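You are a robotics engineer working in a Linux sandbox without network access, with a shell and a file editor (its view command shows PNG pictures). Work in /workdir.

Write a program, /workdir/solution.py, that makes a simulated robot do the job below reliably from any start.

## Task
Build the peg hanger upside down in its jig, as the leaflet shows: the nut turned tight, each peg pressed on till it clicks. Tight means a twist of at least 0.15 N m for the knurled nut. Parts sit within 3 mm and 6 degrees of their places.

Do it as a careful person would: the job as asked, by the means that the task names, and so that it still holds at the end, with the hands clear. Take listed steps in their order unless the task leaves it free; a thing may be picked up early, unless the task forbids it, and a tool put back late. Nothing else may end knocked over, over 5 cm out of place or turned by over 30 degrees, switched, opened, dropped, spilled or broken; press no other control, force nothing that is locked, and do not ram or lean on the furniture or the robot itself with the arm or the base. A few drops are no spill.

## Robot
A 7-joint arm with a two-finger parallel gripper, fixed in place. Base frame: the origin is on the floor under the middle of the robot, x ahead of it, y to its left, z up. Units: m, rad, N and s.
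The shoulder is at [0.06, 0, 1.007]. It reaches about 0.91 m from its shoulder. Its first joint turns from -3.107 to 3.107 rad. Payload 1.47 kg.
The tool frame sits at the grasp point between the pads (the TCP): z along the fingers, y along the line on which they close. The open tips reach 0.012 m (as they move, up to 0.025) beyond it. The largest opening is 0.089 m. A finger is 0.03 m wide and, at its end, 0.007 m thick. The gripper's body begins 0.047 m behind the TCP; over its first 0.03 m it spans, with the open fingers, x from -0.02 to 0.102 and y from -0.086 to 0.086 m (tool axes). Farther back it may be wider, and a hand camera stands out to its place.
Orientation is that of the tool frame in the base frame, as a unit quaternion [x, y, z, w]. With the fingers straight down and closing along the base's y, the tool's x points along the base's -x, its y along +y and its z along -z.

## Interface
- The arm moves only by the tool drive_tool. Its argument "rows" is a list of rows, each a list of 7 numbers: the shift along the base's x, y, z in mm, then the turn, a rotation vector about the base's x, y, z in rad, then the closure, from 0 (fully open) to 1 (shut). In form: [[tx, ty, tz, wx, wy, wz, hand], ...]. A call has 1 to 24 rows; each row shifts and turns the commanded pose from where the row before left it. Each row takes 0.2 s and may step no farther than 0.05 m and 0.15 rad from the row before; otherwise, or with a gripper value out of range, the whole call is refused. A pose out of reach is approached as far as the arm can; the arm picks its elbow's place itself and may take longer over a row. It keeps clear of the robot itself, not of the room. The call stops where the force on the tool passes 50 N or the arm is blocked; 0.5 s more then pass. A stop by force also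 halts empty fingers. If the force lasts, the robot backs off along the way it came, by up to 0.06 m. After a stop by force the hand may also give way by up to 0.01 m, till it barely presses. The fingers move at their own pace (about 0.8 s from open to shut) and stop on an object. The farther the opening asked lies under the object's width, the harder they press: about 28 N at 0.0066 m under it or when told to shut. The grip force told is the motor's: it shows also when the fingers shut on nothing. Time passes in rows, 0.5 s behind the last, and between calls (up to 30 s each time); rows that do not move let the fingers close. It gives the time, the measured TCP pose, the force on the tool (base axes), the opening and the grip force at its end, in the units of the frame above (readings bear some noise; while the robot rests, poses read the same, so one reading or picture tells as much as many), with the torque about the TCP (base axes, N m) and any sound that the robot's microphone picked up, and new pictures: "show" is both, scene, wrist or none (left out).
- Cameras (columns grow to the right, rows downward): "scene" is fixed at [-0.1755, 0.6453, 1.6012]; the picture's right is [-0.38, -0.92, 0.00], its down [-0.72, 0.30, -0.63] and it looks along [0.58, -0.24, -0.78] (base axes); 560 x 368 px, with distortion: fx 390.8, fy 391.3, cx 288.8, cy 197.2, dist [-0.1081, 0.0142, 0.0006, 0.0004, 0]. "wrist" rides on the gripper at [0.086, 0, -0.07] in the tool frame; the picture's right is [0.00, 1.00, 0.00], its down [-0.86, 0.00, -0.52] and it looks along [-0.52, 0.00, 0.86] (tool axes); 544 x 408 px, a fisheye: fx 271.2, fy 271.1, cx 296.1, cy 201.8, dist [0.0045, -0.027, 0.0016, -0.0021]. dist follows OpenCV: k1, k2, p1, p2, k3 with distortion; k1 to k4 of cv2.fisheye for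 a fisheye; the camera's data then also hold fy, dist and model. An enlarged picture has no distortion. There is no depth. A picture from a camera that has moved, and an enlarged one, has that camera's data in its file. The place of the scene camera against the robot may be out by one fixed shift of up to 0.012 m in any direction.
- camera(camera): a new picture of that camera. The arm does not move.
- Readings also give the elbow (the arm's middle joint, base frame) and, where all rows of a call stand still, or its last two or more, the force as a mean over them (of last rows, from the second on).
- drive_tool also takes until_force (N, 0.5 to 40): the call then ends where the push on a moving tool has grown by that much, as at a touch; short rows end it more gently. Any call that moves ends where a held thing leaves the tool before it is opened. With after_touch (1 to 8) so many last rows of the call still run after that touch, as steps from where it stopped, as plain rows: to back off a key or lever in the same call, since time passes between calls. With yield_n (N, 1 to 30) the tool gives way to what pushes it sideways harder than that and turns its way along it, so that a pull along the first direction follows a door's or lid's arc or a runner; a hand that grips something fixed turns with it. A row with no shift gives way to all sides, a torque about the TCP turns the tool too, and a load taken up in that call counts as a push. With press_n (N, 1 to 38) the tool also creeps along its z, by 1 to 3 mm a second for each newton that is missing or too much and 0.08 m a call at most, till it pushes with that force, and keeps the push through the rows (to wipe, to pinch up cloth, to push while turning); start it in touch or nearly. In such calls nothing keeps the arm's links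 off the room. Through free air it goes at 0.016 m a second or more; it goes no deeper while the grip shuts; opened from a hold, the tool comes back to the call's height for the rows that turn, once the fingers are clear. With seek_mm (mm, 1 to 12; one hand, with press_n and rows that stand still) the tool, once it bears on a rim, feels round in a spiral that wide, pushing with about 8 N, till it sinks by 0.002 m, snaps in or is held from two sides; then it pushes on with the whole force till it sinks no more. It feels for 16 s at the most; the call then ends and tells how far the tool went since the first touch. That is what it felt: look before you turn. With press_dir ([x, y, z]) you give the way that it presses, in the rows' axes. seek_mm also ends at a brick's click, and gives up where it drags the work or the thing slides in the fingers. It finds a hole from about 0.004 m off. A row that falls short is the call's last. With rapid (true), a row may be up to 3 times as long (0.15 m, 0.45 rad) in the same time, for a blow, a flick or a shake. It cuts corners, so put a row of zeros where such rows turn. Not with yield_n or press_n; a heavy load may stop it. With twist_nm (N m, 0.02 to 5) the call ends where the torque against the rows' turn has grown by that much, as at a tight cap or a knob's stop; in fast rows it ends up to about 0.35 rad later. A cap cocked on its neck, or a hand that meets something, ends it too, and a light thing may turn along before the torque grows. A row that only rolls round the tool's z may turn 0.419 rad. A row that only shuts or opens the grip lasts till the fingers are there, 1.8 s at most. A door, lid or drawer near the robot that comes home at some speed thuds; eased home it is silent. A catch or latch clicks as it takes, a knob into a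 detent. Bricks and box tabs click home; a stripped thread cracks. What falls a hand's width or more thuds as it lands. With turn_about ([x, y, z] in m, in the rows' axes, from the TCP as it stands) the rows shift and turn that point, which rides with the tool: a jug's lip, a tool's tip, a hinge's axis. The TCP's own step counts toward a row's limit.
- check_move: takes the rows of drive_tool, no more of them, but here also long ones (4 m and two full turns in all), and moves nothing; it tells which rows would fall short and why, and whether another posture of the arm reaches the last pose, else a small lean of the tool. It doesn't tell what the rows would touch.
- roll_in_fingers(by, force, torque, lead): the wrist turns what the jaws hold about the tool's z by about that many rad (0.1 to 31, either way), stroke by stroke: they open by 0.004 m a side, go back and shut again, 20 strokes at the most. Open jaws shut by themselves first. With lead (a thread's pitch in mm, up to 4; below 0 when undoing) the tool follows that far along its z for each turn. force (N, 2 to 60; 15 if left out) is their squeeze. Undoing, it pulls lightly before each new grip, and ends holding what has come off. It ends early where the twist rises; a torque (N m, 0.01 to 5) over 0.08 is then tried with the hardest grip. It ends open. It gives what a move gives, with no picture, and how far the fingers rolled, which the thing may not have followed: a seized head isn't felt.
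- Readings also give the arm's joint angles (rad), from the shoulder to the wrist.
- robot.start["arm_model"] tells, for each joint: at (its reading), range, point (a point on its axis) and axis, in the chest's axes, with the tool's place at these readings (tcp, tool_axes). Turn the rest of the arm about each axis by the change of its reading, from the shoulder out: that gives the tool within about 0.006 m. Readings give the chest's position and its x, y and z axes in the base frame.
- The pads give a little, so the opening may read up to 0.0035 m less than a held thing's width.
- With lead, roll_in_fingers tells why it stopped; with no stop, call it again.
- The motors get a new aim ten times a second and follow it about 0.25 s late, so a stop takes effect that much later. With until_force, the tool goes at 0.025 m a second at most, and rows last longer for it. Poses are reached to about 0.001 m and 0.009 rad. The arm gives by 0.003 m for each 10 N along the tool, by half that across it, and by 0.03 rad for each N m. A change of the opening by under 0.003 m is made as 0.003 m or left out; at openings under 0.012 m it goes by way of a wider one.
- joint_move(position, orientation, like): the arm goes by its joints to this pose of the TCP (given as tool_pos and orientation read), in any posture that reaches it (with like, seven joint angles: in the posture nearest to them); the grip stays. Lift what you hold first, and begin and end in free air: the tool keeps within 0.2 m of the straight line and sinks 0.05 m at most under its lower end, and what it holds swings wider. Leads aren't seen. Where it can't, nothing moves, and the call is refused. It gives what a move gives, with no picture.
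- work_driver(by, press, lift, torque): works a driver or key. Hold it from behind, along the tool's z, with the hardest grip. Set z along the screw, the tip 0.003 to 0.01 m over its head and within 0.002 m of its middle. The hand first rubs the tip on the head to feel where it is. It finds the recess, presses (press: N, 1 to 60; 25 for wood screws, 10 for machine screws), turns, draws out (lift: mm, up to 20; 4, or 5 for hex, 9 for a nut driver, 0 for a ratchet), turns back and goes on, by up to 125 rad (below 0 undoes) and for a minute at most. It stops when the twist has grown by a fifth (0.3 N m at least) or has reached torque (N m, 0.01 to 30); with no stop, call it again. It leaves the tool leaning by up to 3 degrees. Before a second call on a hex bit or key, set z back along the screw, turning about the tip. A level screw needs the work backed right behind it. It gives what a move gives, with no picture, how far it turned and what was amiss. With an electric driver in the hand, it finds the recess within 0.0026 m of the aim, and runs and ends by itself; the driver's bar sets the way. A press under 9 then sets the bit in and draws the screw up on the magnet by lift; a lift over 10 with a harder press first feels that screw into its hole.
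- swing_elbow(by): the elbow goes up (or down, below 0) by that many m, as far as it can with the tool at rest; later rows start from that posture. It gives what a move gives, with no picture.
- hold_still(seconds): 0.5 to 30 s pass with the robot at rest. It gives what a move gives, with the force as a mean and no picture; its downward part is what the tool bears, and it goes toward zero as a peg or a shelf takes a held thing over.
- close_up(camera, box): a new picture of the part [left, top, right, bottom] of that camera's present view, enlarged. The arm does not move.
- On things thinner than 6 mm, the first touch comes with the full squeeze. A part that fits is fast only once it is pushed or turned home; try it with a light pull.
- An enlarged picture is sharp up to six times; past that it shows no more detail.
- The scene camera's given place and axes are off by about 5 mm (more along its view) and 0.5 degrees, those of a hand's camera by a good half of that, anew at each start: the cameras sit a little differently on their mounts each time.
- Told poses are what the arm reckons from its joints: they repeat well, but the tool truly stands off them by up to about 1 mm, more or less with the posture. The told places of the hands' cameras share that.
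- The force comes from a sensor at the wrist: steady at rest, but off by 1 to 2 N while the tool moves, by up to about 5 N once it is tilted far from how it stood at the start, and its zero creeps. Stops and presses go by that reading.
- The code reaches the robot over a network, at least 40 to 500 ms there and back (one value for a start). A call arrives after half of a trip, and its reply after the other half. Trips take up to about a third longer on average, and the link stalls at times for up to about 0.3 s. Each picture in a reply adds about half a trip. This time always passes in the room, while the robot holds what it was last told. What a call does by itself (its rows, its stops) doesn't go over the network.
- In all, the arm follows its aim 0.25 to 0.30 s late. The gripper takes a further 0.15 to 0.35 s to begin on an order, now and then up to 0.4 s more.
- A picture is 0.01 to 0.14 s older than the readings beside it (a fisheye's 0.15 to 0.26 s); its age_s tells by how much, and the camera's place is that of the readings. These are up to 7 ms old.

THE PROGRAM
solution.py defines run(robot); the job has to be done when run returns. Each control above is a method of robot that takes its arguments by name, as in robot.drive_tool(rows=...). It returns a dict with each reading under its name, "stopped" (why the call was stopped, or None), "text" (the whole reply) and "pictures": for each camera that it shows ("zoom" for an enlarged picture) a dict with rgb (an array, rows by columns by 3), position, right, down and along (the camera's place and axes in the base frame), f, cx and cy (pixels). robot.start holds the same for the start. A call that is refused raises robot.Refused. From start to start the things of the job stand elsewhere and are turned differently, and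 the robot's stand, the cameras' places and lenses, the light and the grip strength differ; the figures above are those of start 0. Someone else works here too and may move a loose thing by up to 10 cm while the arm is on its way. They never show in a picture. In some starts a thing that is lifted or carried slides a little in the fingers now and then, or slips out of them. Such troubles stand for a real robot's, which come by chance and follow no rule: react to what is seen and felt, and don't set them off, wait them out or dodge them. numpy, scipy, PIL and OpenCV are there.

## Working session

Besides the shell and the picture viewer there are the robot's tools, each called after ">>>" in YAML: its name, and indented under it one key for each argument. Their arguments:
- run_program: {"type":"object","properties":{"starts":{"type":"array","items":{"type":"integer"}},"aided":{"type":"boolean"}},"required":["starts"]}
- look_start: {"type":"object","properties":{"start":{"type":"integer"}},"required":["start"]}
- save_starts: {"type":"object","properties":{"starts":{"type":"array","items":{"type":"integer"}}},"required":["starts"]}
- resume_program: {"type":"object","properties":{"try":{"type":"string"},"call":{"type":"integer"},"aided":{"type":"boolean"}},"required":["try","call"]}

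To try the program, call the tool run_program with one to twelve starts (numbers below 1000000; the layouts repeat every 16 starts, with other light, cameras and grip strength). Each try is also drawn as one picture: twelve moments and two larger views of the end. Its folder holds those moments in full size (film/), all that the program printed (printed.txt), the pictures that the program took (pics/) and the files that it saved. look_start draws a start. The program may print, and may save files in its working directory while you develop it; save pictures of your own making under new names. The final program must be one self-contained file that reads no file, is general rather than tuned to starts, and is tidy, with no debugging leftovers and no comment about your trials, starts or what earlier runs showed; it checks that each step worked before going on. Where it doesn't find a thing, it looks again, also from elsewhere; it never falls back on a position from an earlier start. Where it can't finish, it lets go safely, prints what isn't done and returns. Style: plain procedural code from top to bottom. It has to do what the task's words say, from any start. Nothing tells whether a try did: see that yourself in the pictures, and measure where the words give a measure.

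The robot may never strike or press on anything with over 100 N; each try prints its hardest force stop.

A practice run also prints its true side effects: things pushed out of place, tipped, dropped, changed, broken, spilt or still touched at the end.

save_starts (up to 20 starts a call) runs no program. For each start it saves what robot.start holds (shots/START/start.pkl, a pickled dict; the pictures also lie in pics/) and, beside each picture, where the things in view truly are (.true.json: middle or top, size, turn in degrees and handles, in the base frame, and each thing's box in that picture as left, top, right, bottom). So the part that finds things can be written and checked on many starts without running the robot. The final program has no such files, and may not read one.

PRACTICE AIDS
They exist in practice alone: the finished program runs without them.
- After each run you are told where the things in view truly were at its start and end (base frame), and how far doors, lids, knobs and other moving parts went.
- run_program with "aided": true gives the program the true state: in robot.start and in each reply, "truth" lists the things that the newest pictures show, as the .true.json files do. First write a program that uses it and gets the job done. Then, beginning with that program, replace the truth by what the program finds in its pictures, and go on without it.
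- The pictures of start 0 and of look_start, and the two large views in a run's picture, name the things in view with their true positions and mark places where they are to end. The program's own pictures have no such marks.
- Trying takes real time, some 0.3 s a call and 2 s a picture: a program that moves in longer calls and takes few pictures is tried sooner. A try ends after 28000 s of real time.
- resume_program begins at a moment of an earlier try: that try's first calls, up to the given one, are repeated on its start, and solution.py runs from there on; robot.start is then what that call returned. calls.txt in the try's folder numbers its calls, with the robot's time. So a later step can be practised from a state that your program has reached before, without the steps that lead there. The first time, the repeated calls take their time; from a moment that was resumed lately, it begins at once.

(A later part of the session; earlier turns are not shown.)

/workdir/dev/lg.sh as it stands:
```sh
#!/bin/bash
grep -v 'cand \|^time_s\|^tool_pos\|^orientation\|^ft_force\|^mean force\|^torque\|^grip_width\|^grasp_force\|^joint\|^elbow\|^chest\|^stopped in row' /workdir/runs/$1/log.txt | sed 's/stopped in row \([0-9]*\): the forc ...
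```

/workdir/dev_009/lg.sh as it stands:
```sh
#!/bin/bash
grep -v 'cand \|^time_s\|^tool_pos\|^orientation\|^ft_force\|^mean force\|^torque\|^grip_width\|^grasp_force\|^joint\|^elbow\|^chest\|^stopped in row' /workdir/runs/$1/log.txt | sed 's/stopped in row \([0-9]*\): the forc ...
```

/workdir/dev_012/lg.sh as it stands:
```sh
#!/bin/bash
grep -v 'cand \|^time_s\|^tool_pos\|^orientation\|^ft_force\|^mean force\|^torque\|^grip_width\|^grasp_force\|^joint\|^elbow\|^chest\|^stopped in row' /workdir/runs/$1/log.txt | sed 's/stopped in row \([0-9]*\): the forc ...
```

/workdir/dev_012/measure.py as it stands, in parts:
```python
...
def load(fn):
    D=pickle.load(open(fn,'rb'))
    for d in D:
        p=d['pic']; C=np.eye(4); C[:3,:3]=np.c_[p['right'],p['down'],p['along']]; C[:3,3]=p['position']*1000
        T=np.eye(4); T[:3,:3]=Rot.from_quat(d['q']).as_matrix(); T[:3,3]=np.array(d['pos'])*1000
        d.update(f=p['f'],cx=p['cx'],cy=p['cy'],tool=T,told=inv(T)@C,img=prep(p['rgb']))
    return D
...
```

```bash
cd /workdir; for s in 100 101 102 104 106 107; do echo "=== $s"; dev/lg.sh 014_start$s 230 | grep -A400 "== drop" | grep "==\|STRAY\|spots\|close look\|DROPPED\|!!\|put aside\|grip \|MISS\|gripped" | grep -v "True 9.0\|True 12.0\|gripped 9\.\|gripped 12\.\|close look peg 1.0"| sed 's/array//g; s/np.float64//g' | cut -c1-175; done | head -330
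```

```text
=== 100
[ 121.0|v17] == drop 0
[ 130.3|v18] close look arm 0.94 0.83 [ 0.51 -0.25 0.05 0.02 -0.01 0.08]
[ 141.5|v18] DROPPED arm [-226.89 21.83 0. ]
[ 141.5|v18] == arm 3 0
[ 144.3|v19] spots [(-325.0, -127.0, 1026), (-270.0, -128.0, 1510), (-184.0, -18.0, 1563)]
[ 158.1|v22] STRAY arm [305.0, 530.0, 786.0] 0.39 (([-170.7 , -22.02, 11.23]), ([ 0.01, -0.96, -0.28]))
[ 172.1|v25] STRAY arm [167.0, 512.0, 786.0] 0.11 (([-287.37, -232.77, 15.15]), ([ 0.32, -0.09, 0.94]))
[ 185.7|v28] STRAY arm [128.0, 552.0, 786.0] 0.33 (([-314.88, -227.87, 20.78]), ([ 0.17, -0.99, -0.03]))
[ 195.0|v29] close look arm 0.95 0.77 [ 0.57 0.15 0.01 0.02 -0.01 0.03]
[ 211.3|v31] == drop 0
[ 214.9|v32] close look arm 0.94 0.87 [ 0.5 -0.1 0.05 0.02 -0.01 0.14]
[ 228.1|v32] DROPPED arm [-94.67 -42.86 0. ]
[ 228.1|v32] == arm 6 0
[ 232.8|v33] spots [(-237.0, -132.0, 1862), (-185.0, -20.0, 2862)]
[ 244.2|v36] STRAY arm [302.0, 529.0, 786.0] 0.85 (([-172.27, -11.07, 11.23]), ([-0., -1., 0.]))
[ 250.1|v37] close look arm 0.58 0.14 [ 0.43 -0.85 0.08 -0.23 -0.19 0.42]
[ 250.1|v37] !! arm 6 the arm is not where it was
[ 250.1|v37] == arm 6 1
[ 257.2|v38] spots [(-319.0, -129.0, 1432), (-266.0, -130.0, 2169), (-184.0, -19.0, 1954)]
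[ 271.1|v41] STRAY arm [304.0, 529.0, 786.0] 0.81 (([-172.24, -10.9 , 11.63]), ([-0.01, -1. , 0. ]))
[ 276.8|v42] close look arm 0.58 0.14 [ 0.4 -0.9 -0.23 -0.22 -0.19 0.48]
[ 276.8|v42] !! arm 6 the arm is not where it was
[ 276.8|v42] == arm 6 2
[ 283.8|v43] spots [(-319.0, -129.0, 1400), (-267.0, -130.0, 2132), (-183.0, -19.0, 1980)]
[ 297.7|v46] STRAY arm [305.0, 529.0, 786.0] 0.8 (([-172.3 , -11.06, 11.17]), ([-0.01, -1. , 0.01]))
[ 306.1|v47] close look arm 0.92 0.86 [-0.41 -1.2 0.15 0.02 -0.02 0.2 ]
[ 327.0|v49] == drop 0
[ 342.4|v50] DROPPED peg [266.39 9.14 0. ]
[ 342.4|v50] == peg 5 0
[ 346.1|v51] spots [(226.0, 27.0, 937)]
[ 362.8|v54] STRAY peg [628.0, 274.0, 786.0] 0.81 (([217.58, 28.21, 9.17]), ([ 1. , -0.01, -0.09]))
[ 374.2|v55] close look peg 0.8 0.88 [-0.01 -0.11 0.23 0.09 -0.07 -0.22]
[ 374.2|v55] grip peg room 6.58 lean 0.09 False 12.0 [-4. 0. 50.]
[ 392.6|v55] put aside peg [-322.22 -113.34 12.58] [ 0.92 -0.47 1.4 -0.64 -0.04 -0.12] tilt 1.66 gap 3.81 hand ((2.73227204278962), ([0.03, 0.08, 0. ])) [1.246, 0.506, 0.07, 1
[ 399.2|v55] grip peg room 5.31 lean 0.96 False 12.0 [ 5.04 -0. 35.09]
[ 416.1|v55] put aside peg [-220. 50. 0.] [-0.3 0.01 -0.91 -0.45 -0.08 -0.7 ] tilt 0.0 gap 24.52 hand ((-2.7672387787106683), ([ 0.27, -0.64, 0. ])) [1.487, 0.607, -0.257, 1.8
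[ 430.5|v57] close look peg 0.86 0.75 [-0.18 -0.02 -0.04 -0.05 0.04 1.38]
[ 458.4|v59] == drop 0
[ 478.5|v60] DROPPED peg [106.79 11.5 0. ]
[ 478.5|v60] == peg 3 0
[ 485.7|v61] spots [(159.0, -87.0, 1722)]
[ 497.7|v64] STRAY peg [501.0, 240.0, 786.0] 0.74 (([157.61, -88.6 , 8.81]), ([ 1. , -0. , -0.09]))
[ 504.8|v65] close look peg 0.99 0.91 [ 0.09 0.22 -0.16 0.02 0.15 -0.18]
[ 504.8|v65] grip peg room -5.85 lean 0.09 False 12.0 [-4. 0. 37.]
[ 520.2|v65] put aside peg [-322.22 -113.34 12.58] [ 1.24 -0.93 0.07 -0.3 0.01 0.07] tilt 1.66 gap 4.95 hand ((-0.39714775647239753), ([0.04, 0.08, 0. ])) [1.504, 0.518, -0.18
[ 532.1|v65] grip peg room 5.31 lean 0.96 False 12.0 [ 5.04 -0. 35.09]
[ 549.6|v65] put aside peg [-290. 20. 0.] [-0.31 0.44 -0.75 -0.26 -0.04 -0.25] tilt 0.0 gap 25.18 hand ((-2.360841100876275), ([ 0.49, -0.49, 0. ])) [1.52, 0.571, -0.271, 1.90
[ 565.4|v67] close look peg 0.85 0.75 [ 0.17 -0.7 -0.02 -0.06 0.03 -2.81]
=== 101
[ 122.0|v17] == drop 0
[ 131.6|v18] close look arm 0.93 0.86 [-0.45 0.66 0.08 0. -0.02 -0.26]
[ 146.0|v18] DROPPED arm [-201.46 27.24 0. ]
[ 146.0|v18] == arm 3 0
[ 152.2|v19] spots [(-323.0, -124.0, 1224), (-267.0, -125.0, 1737), (-189.0, -5.0, 1976)]
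[ 166.3|v22] STRAY arm [450.0, 214.0, 786.0] 0.73 (([-179.61, -5.49, 13.82]), ([-0.01, -1. , -0.01]))
[ 173.3|v23] close look arm 0.96 0.14 [-0.52 -1.16 0.92 -0.06 0.13 0.96]
[ 173.3|v23] grip arm room -2.31 lean 0.03 False 13.5 [52. -5.7 6.75]
[ 178.9|v23] gripped 0.0 22.5 [0.1 0.1 0.6]
[ 180.7|v23] !! arm 3 the fingers did not close on the arm
[ 180.7|v23] == arm 3 1
[ 186.3|v24] spots [(-322.0, -127.0, 1489), (-266.0, -127.0, 2050), (-189.0, -7.0, 2189)]
[ 198.2|v25] MISS [-1.29 -1.36 1.86] None
[ 202.2|v27] STRAY arm [448.0, 214.0, 786.0] 0.61 (([-179.12, -5.9 , 11.7 ]), ([-0. , -1. , -0.01]))
[ 216.5|v30] STRAY arm [327.0, 288.0, 786.0] 0.33 (([-253.09, -223. , 37.44]), ([ 0.55, -0.83, -0.01]))
[ 230.5|v33] STRAY arm [326.0, 343.0, 786.0] 0.42 (([-308.14, -216.03, 2.12]), ([-0.09, -0.75, -0.65]))
[ 239.7|v34] close look arm 0.94 0.86 [-0.19 0.84 0.12 0. -0.01 0.1 ]
[ 255.6|v36] == drop 0
[ 259.2|v37] close look arm 0.93 0.86 [ 0.33 0.72 0.13 0.01 -0.02 0.14]
[ 274.0|v37] DROPPED arm [-127.31 -27.91 0. ]
[ 274.0|v37] == arm 6 0
[ 280.1|v38] spots [(-258.0, -130.0, 2495), (-175.0, -25.0, 5129)]
[ 292.3|v41] STRAY arm [431.0, 199.0, 786.0] 0.59 (([-179.64, -6.07, 11.28]), ([-0. , -1. , -0.01]))
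[ 305.9|v44] STRAY arm [324.0, 280.0, 786.0] 0.26 (([-237.26, -228.27, 19.3 ]), ([ 0.25, -0.96, -0.07]))
[ 313.0|v45] close look arm 0.94 0.85 [ 0.51 0.12 0.1 0.01 -0.01 0.21]
[ 335.3|v47] == drop 0
[ 338.7|v48] close look peg 0.99 0.88 [ 1.55 -1.75 0.07 0.05 0.01 175.49]
[ 344.6|v48] gripped 11.9 28.1 [0.1 0.4 0.8]
[ 350.4|v48] DROPPED peg [250.86 -25.37 0. ]
[ 350.4|v48] == peg 5 0
[ 353.6|v49] spots [(241.0, -27.0, 980)]
[ 371.5|v52] STRAY peg [439.0, -217.0, 786.0] 0.43 (([230.46, -34.9 , 5.52]), ([-0. , 1. , -0.01]))
[ 377.6|v53] close look peg 0.92 0.75 [ 2.13 0.28 0.09 -0.01 -0.03 2.21]
[ 383.9|v53] gripped 11.9 28.0 [-0.1 0.4 0.5]
[ 403.5|v55] == drop 0
[ 407.3|v56] close look peg 0.67 0.88 [-0.69 -1.02 0.06 0.01 0. 2.46]
[ 413.6|v56] gripped 11.9 27.9 [2.9 0.3 0.4]
[ 422.4|v56] DROPPED peg [165.22 12.4 0. ]
[ 422.4|v56] == peg 3 0
[ 429.8|v57] spots [(234.0, -29.0, 1694), (167.0, -26.0, 1295)]
[ 445.0|v60] STRAY peg [438.0, -143.0, 786.0] 0.37 (([162.93, -28.56, 7.91]), ([-0.55, 0.83, -0.03]))
[ 458.4|v63] STRAY peg [437.0, -209.0, 786.0] 0.51 (([230.44, -34.7 , 4.6 ]), ([-0.01, 1. , -0.01]))
[ 470.7|v64] gripped 11.9 27.9 [-0.1 -0.1 0.5]
=== 102
[ 118.2|v17] == drop 0
[ 127.4|v18] close look arm 0.95 0.84 [-1.21 0.82 0.06 0. -0.03 0.02]
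[ 138.4|v18] DROPPED arm [-209.58 11.57 0. ]
[ 138.4|v18] == arm 3 0
[ 141.1|v19] spots [(-321.0, -130.0, 1141), (-266.0, -131.0, 1630), (-233.0, 38.0, 1916)]
[ 154.2|v22] STRAY arm [498.0, 258.0, 785.0] 0.85 (([-230.88, 33.62, 8.83]), ([0.01, 1. , 0.02]))
[ 160.3|v23] close look arm 0.84 0.14 [ 0.01 0.19 -0.2 0.85 0.01 0.46]
[ 160.3|v23] grip arm room -5.53 lean 0.02 False 13.5 [ 52. -13.7 6.75]
[ 163.9|v23] !! arm 3 the fingers met something on the way to the arm
[ 163.9|v23] == arm 3 1
[ 170.9|v24] spots [(-323.0, -129.0, 1012), (-269.0, -129.0, 1447), (-234.0, 39.0, 1797)]
[ 184.9|v27] STRAY arm [499.0, 259.0, 785.0] 0.8 (([-230.99, 34.14, 9.46]), ([0.01, 1. , 0.01]))
[ 193.6|v28] close look arm 0.94 0.85 [-1.24 0.64 0.17 0. -0.03 -0. ]
[ 210.1|v30] == drop 0
[ 213.3|v31] close look arm 0.87 0.14 [ 0.06 1.19 -0.07 -0.21 -0.1 -1.1 ]
[ 213.3|v31] grip arm room -5.73 lean 0.01 False 13.5 [ 52. -13.7 6.75]
[ 217.0|v31] !! drop the fingers met something on the way to the arm
[ 217.0|v31] == drop 1
[ 217.0|v31] == arm 6 0
[ 220.3|v32] spots [(-324.0, -129.0, 1033), (-268.0, -129.0, 1470), (-235.0, 39.0, 1796)]
[ 234.1|v35] STRAY arm [499.0, 260.0, 785.0] 0.76 (([-231.03, 33.9 , 9.27]), ([ 0.01, 1. , -0. ]))
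[ 242.8|v36] close look arm 0.95 0.88 [-1.53 0.92 -0.06 0. -0. -0.07]
[ 262.4|v38] == drop 0
[ 265.6|v39] close look peg 0.99 0.88 [-1.19 0.27 -0.04 0.03 -0.03 0.96]
[ 279.6|v39] DROPPED peg [240.33 44.4 0. ]
[ 279.6|v39] == peg 5 0
[ 316.5|v43] == drop 0
[ 336.3|v44] DROPPED peg [92.89 37.44 0. ]
[ 336.3|v44] == peg 3 0
[ 348.9|v46] close look peg 0.56 0.75 [ 2.84 1.53 -0. -0.02 -0. 7.2 ]
[ 348.9|v46] !! peg 3 the peg is not where it was
[ 348.9|v46] == peg 3 1
[ 353.7|v47] spots [(26.0, 37.0, 228)]
[ 364.6|v50] STRAY peg [497.0, -2.0, 785.0] 0.0 None
[ 369.7|v51] close look peg 0.0 0.33 [-6.44 1.39 -0.01 -0.05 -0. 7.63]
[ 369.7|v51] !! peg 3 the peg is not where it was
[ 369.7|v51] == peg 3 2
[ 374.6|v52] spots [(48.0, 38.0, 1183)]
=== 104
[ 120.7|v17] == drop 0
[ 130.3|v18] close look arm 0.95 0.85 [ 0.24 0.19 0.09 0.01 -0.02 -0.11]
[ 142.0|v18] DROPPED arm [-233.08 33.93 0. ]
[ 142.0|v18] == arm 3 0
[ 145.3|v19] spots [(-299.0, -127.0, 4003), (-232.0, -4.0, 1887)]
[ 159.4|v22] STRAY arm [455.0, 257.0, 786.0] 0.87 (([-222.84, -13.78, 8.19]), ([0.01, 1. , 0.01]))
[ 165.8|v23] close look arm 0.95 0.14 [ 0.5 0.8 -0.29 0.44 -0.02 -0.04]
[ 165.8|v23] grip arm room -7.47 lean 0.11 False 13.5 [ 37.53 -12.83 6.75]
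[ 170.4|v23] !! arm 3 the fingers met something on the way to the arm
[ 170.4|v23] == arm 3 1
[ 178.5|v24] spots [(-299.0, -131.0, 3960), (-233.0, -7.0, 2086)]
[ 193.5|v27] STRAY arm [453.0, 258.0, 786.0] 0.88 (([-222.74, -13.19, 8.57]), ([0.01, 1. , 0. ]))
[ 202.4|v28] close look arm 0.96 0.88 [-1.24 -0.17 0.15 0.01 -0.02 -0.1 ]
[ 218.9|v30] == drop 0
[ 222.3|v31] close look arm 0.82 0.14 [-0.29 0.88 0.01 0.5 0.03 -0.04]
[ 222.3|v31] grip arm room -7.26 lean 0.11 False 13.5 [ 37.53 -12.83 6.75]
[ 226.8|v31] !! drop the fingers met something on the way to the arm
[ 226.8|v31] == drop 1
[ 226.8|v31] == arm 6 0
[ 230.0|v32] spots [(-299.0, -132.0, 4328), (-233.0, -7.0, 2064)]
[ 244.5|v35] STRAY arm [453.0, 257.0, 786.0] 0.88 (([-222.7 , -12.96, 8.1 ]), ([0.01, 1. , 0.01]))
[ 253.5|v36] close look arm 0.96 0.88 [-0.84 0.29 0.09 0.01 -0.02 -0.12]
[ 275.4|v38] == drop 0
[ 293.1|v39] DROPPED peg [209.83 46.88 0. ]
[ 293.1|v39] == peg 5 0
[ 331.1|v43] == drop 0
[ 350.0|v44] DROPPED peg [115.01 -42.8 0. ]
[ 350.0|v44] == peg 3 0
[ 354.8|v45] spots [(82.0, -51.0, 1109)]
[ 368.3|v48] STRAY peg [409.0, -58.0, 786.0] 0.77 (([108.51, -48.18, 97.69]), ([ 0.01, -0. , 1. ]))
[ 374.9|v49] close look peg 0.94 0.88 [-0.16 -0.25 0.01 0.03 0.01 -0.86]
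=== 106
[ 184.4|v23] == drop 0
[ 195.3|v24] close look arm 0.93 0.86 [ 1.92 1.98 -0.08 -0.01 0.01 -0.14]
[ 208.6|v24] DROPPED arm [-238.84 -10.58 0. ]
[ 208.6|v24] == arm 3 0
[ 211.9|v25] spots [(-327.0, -134.0, 917), (-272.0, -135.0, 1372), (-239.0, -1.0, 1895)]
[ 227.3|v28] STRAY arm [208.0, 583.0, 786.0] 0.65 (([-225.22, -4.08, 1.79]), ([ 0.06, 0.37, -0.93]))
[ 234.7|v29] close look arm 0.85 0.84 [-0.38 -0.16 -1.54 -0.08 -0.81 -0.26]
[ 234.7|v29] grip arm room -3.64 lean 0.39 False 9.0 [52. -9.7 10.75]
[ 240.0|v29] !! arm 3 the fingers met something on the way to the arm
[ 240.0|v29] == arm 3 1
[ 249.6|v30] spots [(-326.0, -134.0, 951), (-271.0, -134.0, 1415), (-239.0, -0.0, 2014)]
[ 265.7|v33] STRAY arm [209.0, 583.0, 786.0] 0.78 (([-225.76, -3.9 , 2.3 ]), ([ 0.05, 0.37, -0.93]))
[ 274.8|v34] close look arm 0.9 0.85 [ 0.84 1.48 -0.05 0.01 -0. 0.03]
[ 293.3|v36] == drop 0
[ 297.2|v37] close look arm 0.92 0.65 [-0.18 -0.05 0.17 0.07 0.94 0.09]
[ 297.2|v37] grip arm room -3.89 lean 0.39 False 9.0 [52. -9.7 10.75]
[ 302.3|v37] !! drop the fingers met something on the way to the arm
[ 302.3|v37] == drop 1
[ 302.3|v37] == arm 6 0
[ 306.4|v38] spots [(-326.0, -134.0, 962), (-271.0, -134.0, 1468)]
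[ 321.4|v41] STRAY arm [91.0, 511.0, 786.0] 0.28 (([-268.93, -232.96, 4.23]), ([ 0.21, 0.98, -0. ]))
[ 335.9|v44] STRAY arm [53.0, 550.0, 786.0] 0.22 (([-311.86, -231.09, 27.74]), ([ 0.6 , -0.8 , 0.03]))
[ 342.9|v45] close look arm 0.87 0.8 [ 0.6 0.93 -0.04 -0. 0.01 0.31]
[ 366.4|v47] == drop 0
[ 386.4|v48] DROPPED peg [201.78 -68.56 0. ]
[ 386.4|v48] == peg 5 0
[ 391.8|v49] spots [(271.0, -57.0, 238), (245.0, -41.0, 890), (226.0, -74.0, 589)]
[ 410.5|v52] STRAY peg [485.0, 201.0, 786.0] 0.29 (([234.01, -59.07, 25.85]), ([-0.85, 0.03, 0.53]))
[ 425.6|v55] STRAY peg [521.0, 211.0, 786.0] 0.35 (([233.58, -56.05, 21.41]), ([-0.59, 0.44, -0.68]))
[ 440.9|v58] STRAY peg [529.0, 182.0, 786.0] 0.26 (([236.58, -57.64, 28.16]), ([ 0.7 , -0.3 , 0.64]))
[ 447.3|v59] close look peg 0.91 0.75 [ -1.3 0.04 0.13 0.08 0.02 -179.44]
[ 478.5|v61] == drop 0
[ 497.6|v62] DROPPED peg [125.88 28.22 0. ]
[ 497.6|v62] == peg 3 0
[ 501.1|v63] spots [(227.0, -64.0, 1604), (201.0, -27.0, 2054)]
[ 516.4|v66] STRAY peg [500.0, 252.0, 786.0] 0.46 (([196.71, -32.23, 6.62]), ([-0.02, -1. , 0.01]))
[ 530.8|v69] STRAY peg [492.0, 208.0, 786.0] 0.52 (([243.04, -67.12, 8.98]), ([-1. , -0.01, -0.09]))
=== 107
[ 131.6|v17] == drop 0
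[ 141.7|v18] close look arm 0.0 -0.03 [-1.8 -3.11 0. -0. -0. 8.11]
[ 141.7|v18] !! drop the arm is not where it was
[ 141.7|v18] == drop 1
[ 141.7|v18] == arm 3 0
[ 152.4|v20] close look arm 0.96 0.87 [ 0.13 0.14 0.11 0.01 -0.01 -0.08]
[ 170.7|v22] == drop 0
[ 175.0|v23] close look arm 0.97 0.87 [-0.1 -0.58 0.04 0.01 -0.01 0.1 ]
[ 188.0|v23] DROPPED arm [-116.91 65.44 0. ]
[ 188.0|v23] == arm 6 0
[ 191.5|v24] spots [(-95.0, 87.0, 2723)]
[ 204.1|v27] STRAY arm [337.0, 508.0, 786.0] 0.94 (([-96.58, 86.87, 62.6 ]), ([ 0.04, -1. , -0.03]))
[ 211.1|v28] close look arm 0.98 0.18 [-0.05 -0.34 -0.41 -0.42 0.03 -0.25]
[ 211.1|v28] grip arm room 1.27 lean 0.05 False 13.5 [52. -5.7 6.75]
[ 216.4|v28] gripped 14.1 28.2 [0.5 0.6 0.3]
[ 221.9|v28] MISS [ 50.83 -12.32 105.2 ] None
[ 221.9|v28] !! arm 6 the arm did not get there (None)
[ 221.9|v28] == arm 6 1
[ 225.8|v28] MISS [ 50.83 -12.32 105.2 ] None
[ 225.8|v28] !! arm 6 the arm did not get there (None)
[ 225.8|v28] == arm 6 2
[ 229.6|v28] MISS [ 50.83 -12.32 105.2 ] None
[ 229.6|v28] !! arm 6 the arm did not get there (None)
[ 229.6|v28] == arm 6 3
[ 233.5|v28] MISS [ 50.83 -12.32 105.2 ] None
[ 233.5|v28] !! arm 6 the arm did not get there (None)
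[ 233.5|v28] == arm 6 4
[ 237.3|v28] MISS [ 50.83 -12.32 105.2 ] None
[ 237.3|v28] !! arm 6 the arm did not get there (None)
[ 237.3|v28] == arm 6 5
[ 241.2|v28] MISS [ 50.83 -12.32 105.2 ] None
[ 241.2|v28] !! arm 6 the arm did not get there (None)
[ 241.2|v28] == arm 6 6
[ 245.0|v28] MISS [ 50.83 -12.32 105.2 ] None
[ 245.0|v28] !! arm 6 the arm did not get there (None)
[ 245.0|v28] == arm 6 7
[ 248.8|v28] MISS [ 50.83 -12.32 105.2 ] None
[ 248.8|v28] !! arm 6 the arm did not get there (None)
[ 248.8|v28] == arm 6 8
[ 252.7|v28] MISS [ 50.83 -12.32 105.2 ] None
[ 252.7|v28] !! arm 6 the arm did not get there (None)
[ 256.5|v28] MISS [ 50.83 -12.32 105.2 ] None
```

```bash
cd /workdir && awk '$1>203 && $1<227' runs/014_start107/joints.txt; python3 - <<'EOF'
import pickle,glob
s=pickle.load(open(glob.glob('shots/*/start.pkl')[0],'rb'))
for j in s['arm_model']['joints'] if isinstance(s['arm_model'],dict) and 'joints' in s['arm_model'] else [s['arm_model']]: print(j)
EOF
dev/lg.sh 014_start106 250 | sed -n '/== hub 0/,/== arm 1/p'; dev/lg.sh 014_start107 300 | sed -n '/216.4/,/225.8/p'
```

```text
204.1 1.323 0.421 -0.332 1.662 0.154 1.086 1.578 0.3485 0.4997 0.9154 1.2541
211.1 1.419 0.564 -0.386 1.504 0.216 1.159 2.258 0.3199 0.5409 0.8965 1.2289
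213.2 1.407 0.517 -0.389 1.676 0.209 1.042 2.211 0.3301 0.5061 0.8638 1.238
214.9 1.403 0.532 -0.382 1.693 0.218 1.011 2.206 0.3301 0.5053 0.8499 1.235
216.4 1.403 0.532 -0.384 1.695 0.216 1.011 2.206 0.3302 0.5052 0.85 1.235
220.2 2.246 0.433 -0.894 1.897 -0.304 0.897 3.061 0.2269 0.5322 0.9255 1.2589
221.9 2.244 0.431 -0.892 1.897 -0.302 0.899 3.06 0.2273 0.5321 0.9257 1.2589
224.1 2.244 0.431 -0.892 1.897 -0.302 0.899 3.06 0.2273 0.5321 0.9257 1.2589
225.8 2.244 0.431 -0.892 1.897 -0.302 0.899 3.06 0.2273 0.5321 0.9257 1.2589
{'at': [-1.58808, -0.84299, 0.72955, 1.92335, 0.54926, 1.86768, 2.26648], 'range': [[-3.05433, 3.05433], [-2.02458, 2.05949], [-3.05433, 3.05433], [-0.05236, 3.15905], [-3.05433, 3.05433], [-1.65806, 3.10669], [-3.05433, 3.05433]], 'point': [[0.06, 0.0, 0.0], [0.06, 0.0, 0.0], [0.0638, 0.2187, 0.1949], [0.0983, 0.1921, 0.2241], [0.3268, -0.0186, 0.3877], [0.3268, -0.0186, 0.3877], [0.3757, -0.0767, 0.2907]], 'axis': [[0.0, 0.0, 1.0], [0.9999, -0.0173, 0.0], [0.0129, 0.7465, 0.6652], [0.7531, 0.4304, -0.4976], [0.6129, -0.7339, 0.2927], [0.7672, 0.6414, 0.0019], [0.0015, 0.0012, -1.0]], 'slides': [False, False, False, False, False, False, False], 'tcp': [0.3759, -0.0766, 0.1409], 'tool_axes': [[-1.0, -0.0007, -0.0015], [-0.0007, 1.0, 0.0012], [0.0015, 0.0012, -1.0]]}
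[ 50.7|v8] == hub 0
[ 57.9|v9] close look hub 0.0 -0.13 [-5.33 -6.09 -0.01 -0. -0. -7.09]
[ 57.9|v9] !! hub the hub is not where it was
[ 57.9|v9] == hub 1
[ 65.0|v10] survey [('hub', 541.0, 359.0, 45), ('disc', 676.0, 261.0, 0), ('nut', 583.0, 236.0, 26), ('peg', 513.0, 212.0, 133), ('peg', 548.0, 177.0, 134), ('peg', 478.0, 248.0, 134)]
[ 70.7|v11] close look hub 0.86 1.0 [-1.31 -0.92 -0.04 0.02 -0.02 -0.05]
[ 70.7|v11] grip hub room 14.4 lean 0.0 True 26.0 [ 0. 0. 17.5]
[ 77.2|v11] gripped 25.6 28.0 [0.1 0.2 0.1]
[ 80.0|v12] hold 0.28 [ 0.1 -0. -8.77 0.04 0.66 -0.07] slid 0.33 [ 3.35 -0. -1.12 -0.05 8.76 0.38] opening 25.6
[ 80.0|v12] !! hub the hub cannot be made out in the fingers
[ 80.0|v12] == hub 2
[ 83.0|v13] hold 0.29 [ 0.13 0.05 -8.85 0.02 0.51 -0.1 ] slid 0.33 [ 3.41 -0. -1.29 0.01 8.86 0.51] opening 25.6
[ 83.0|v13] !! hub the hub cannot be made out in the fingers
[ 83.0|v13] == hub 3
[ 92.2|v13] put aside hub [220. 50. 0.] [ 0.09 1.32 17.06 0.02 -0.06 0.05] tilt 0.0 gap 34.58 hand (np.float64(-1.966697324294156), array([ 0., -0., 0.])) [0.829, 0.586, -0.361, 1.709, 0.253, 0.89, 2.33] [-0.1 0.6 0.4]
[ 100.6|v14] survey [('hub', 567.0, 292.0, 45), ('disc', 676.0, 260.0, 0), ('nut', 585.0, 228.0, 1), ('peg', 583.0, 141.0, 136), ('peg', 463.0, 163.0, 133), ('peg', 429.0, 198.0, 131), ('peg', 548.0, 176.0, 135), ('peg', 513.0, 212.0, 131), ('peg', 4
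[ 107.6|v15] close look hub 0.86 1.0 [-0.93 -0.91 -0.05 0.01 -0.02 0.15]
[ 107.6|v15] grip hub room 19.23 lean 0.0 True 26.0 [ 0. 0. 17.5]
[ 114.2|v15] gripped 26.0 27.7 [ 0.2 0.3 -0.3]
[ 118.6|v16] hold 0.89 [ 0.21 -0.16 -0.28 0.26 0.01 -0. ] slid 0.89 [ 0.23 -0.16 -0.3 0.26 0.01 -0. ] opening 26.0
[ 120.8|v16] line_up miss [ 0.55 -0.09 0. ]
[ 126.5|v16] set_down gap 0.61 lateral [0.28 0.94] force [-0.8 -0.5 5.5] None
[ 130.3|v17] placed hub 0.85 [ 0.82 -0.32 0.5 -0.14 -0.47 -0.28]
[ 130.3|v17] == arm 1 0
[ 216.4|v28] gripped 14.1 28.2 [0.5 0.6 0.3]
[ 221.9|v28] MISS [ 50.83 -12.32 105.2 ] None
[ 221.9|v28] !! arm 6 the arm did not get there (None)
[ 221.9|v28] == arm 6 1
[ 225.8|v28] MISS [ 50.83 -12.32 105.2 ] None
```

```bash
cd /workdir && python3 dev/rv.py 014_start106 3 f 9 10 11 12 13 14
```

```text
(no output)
```

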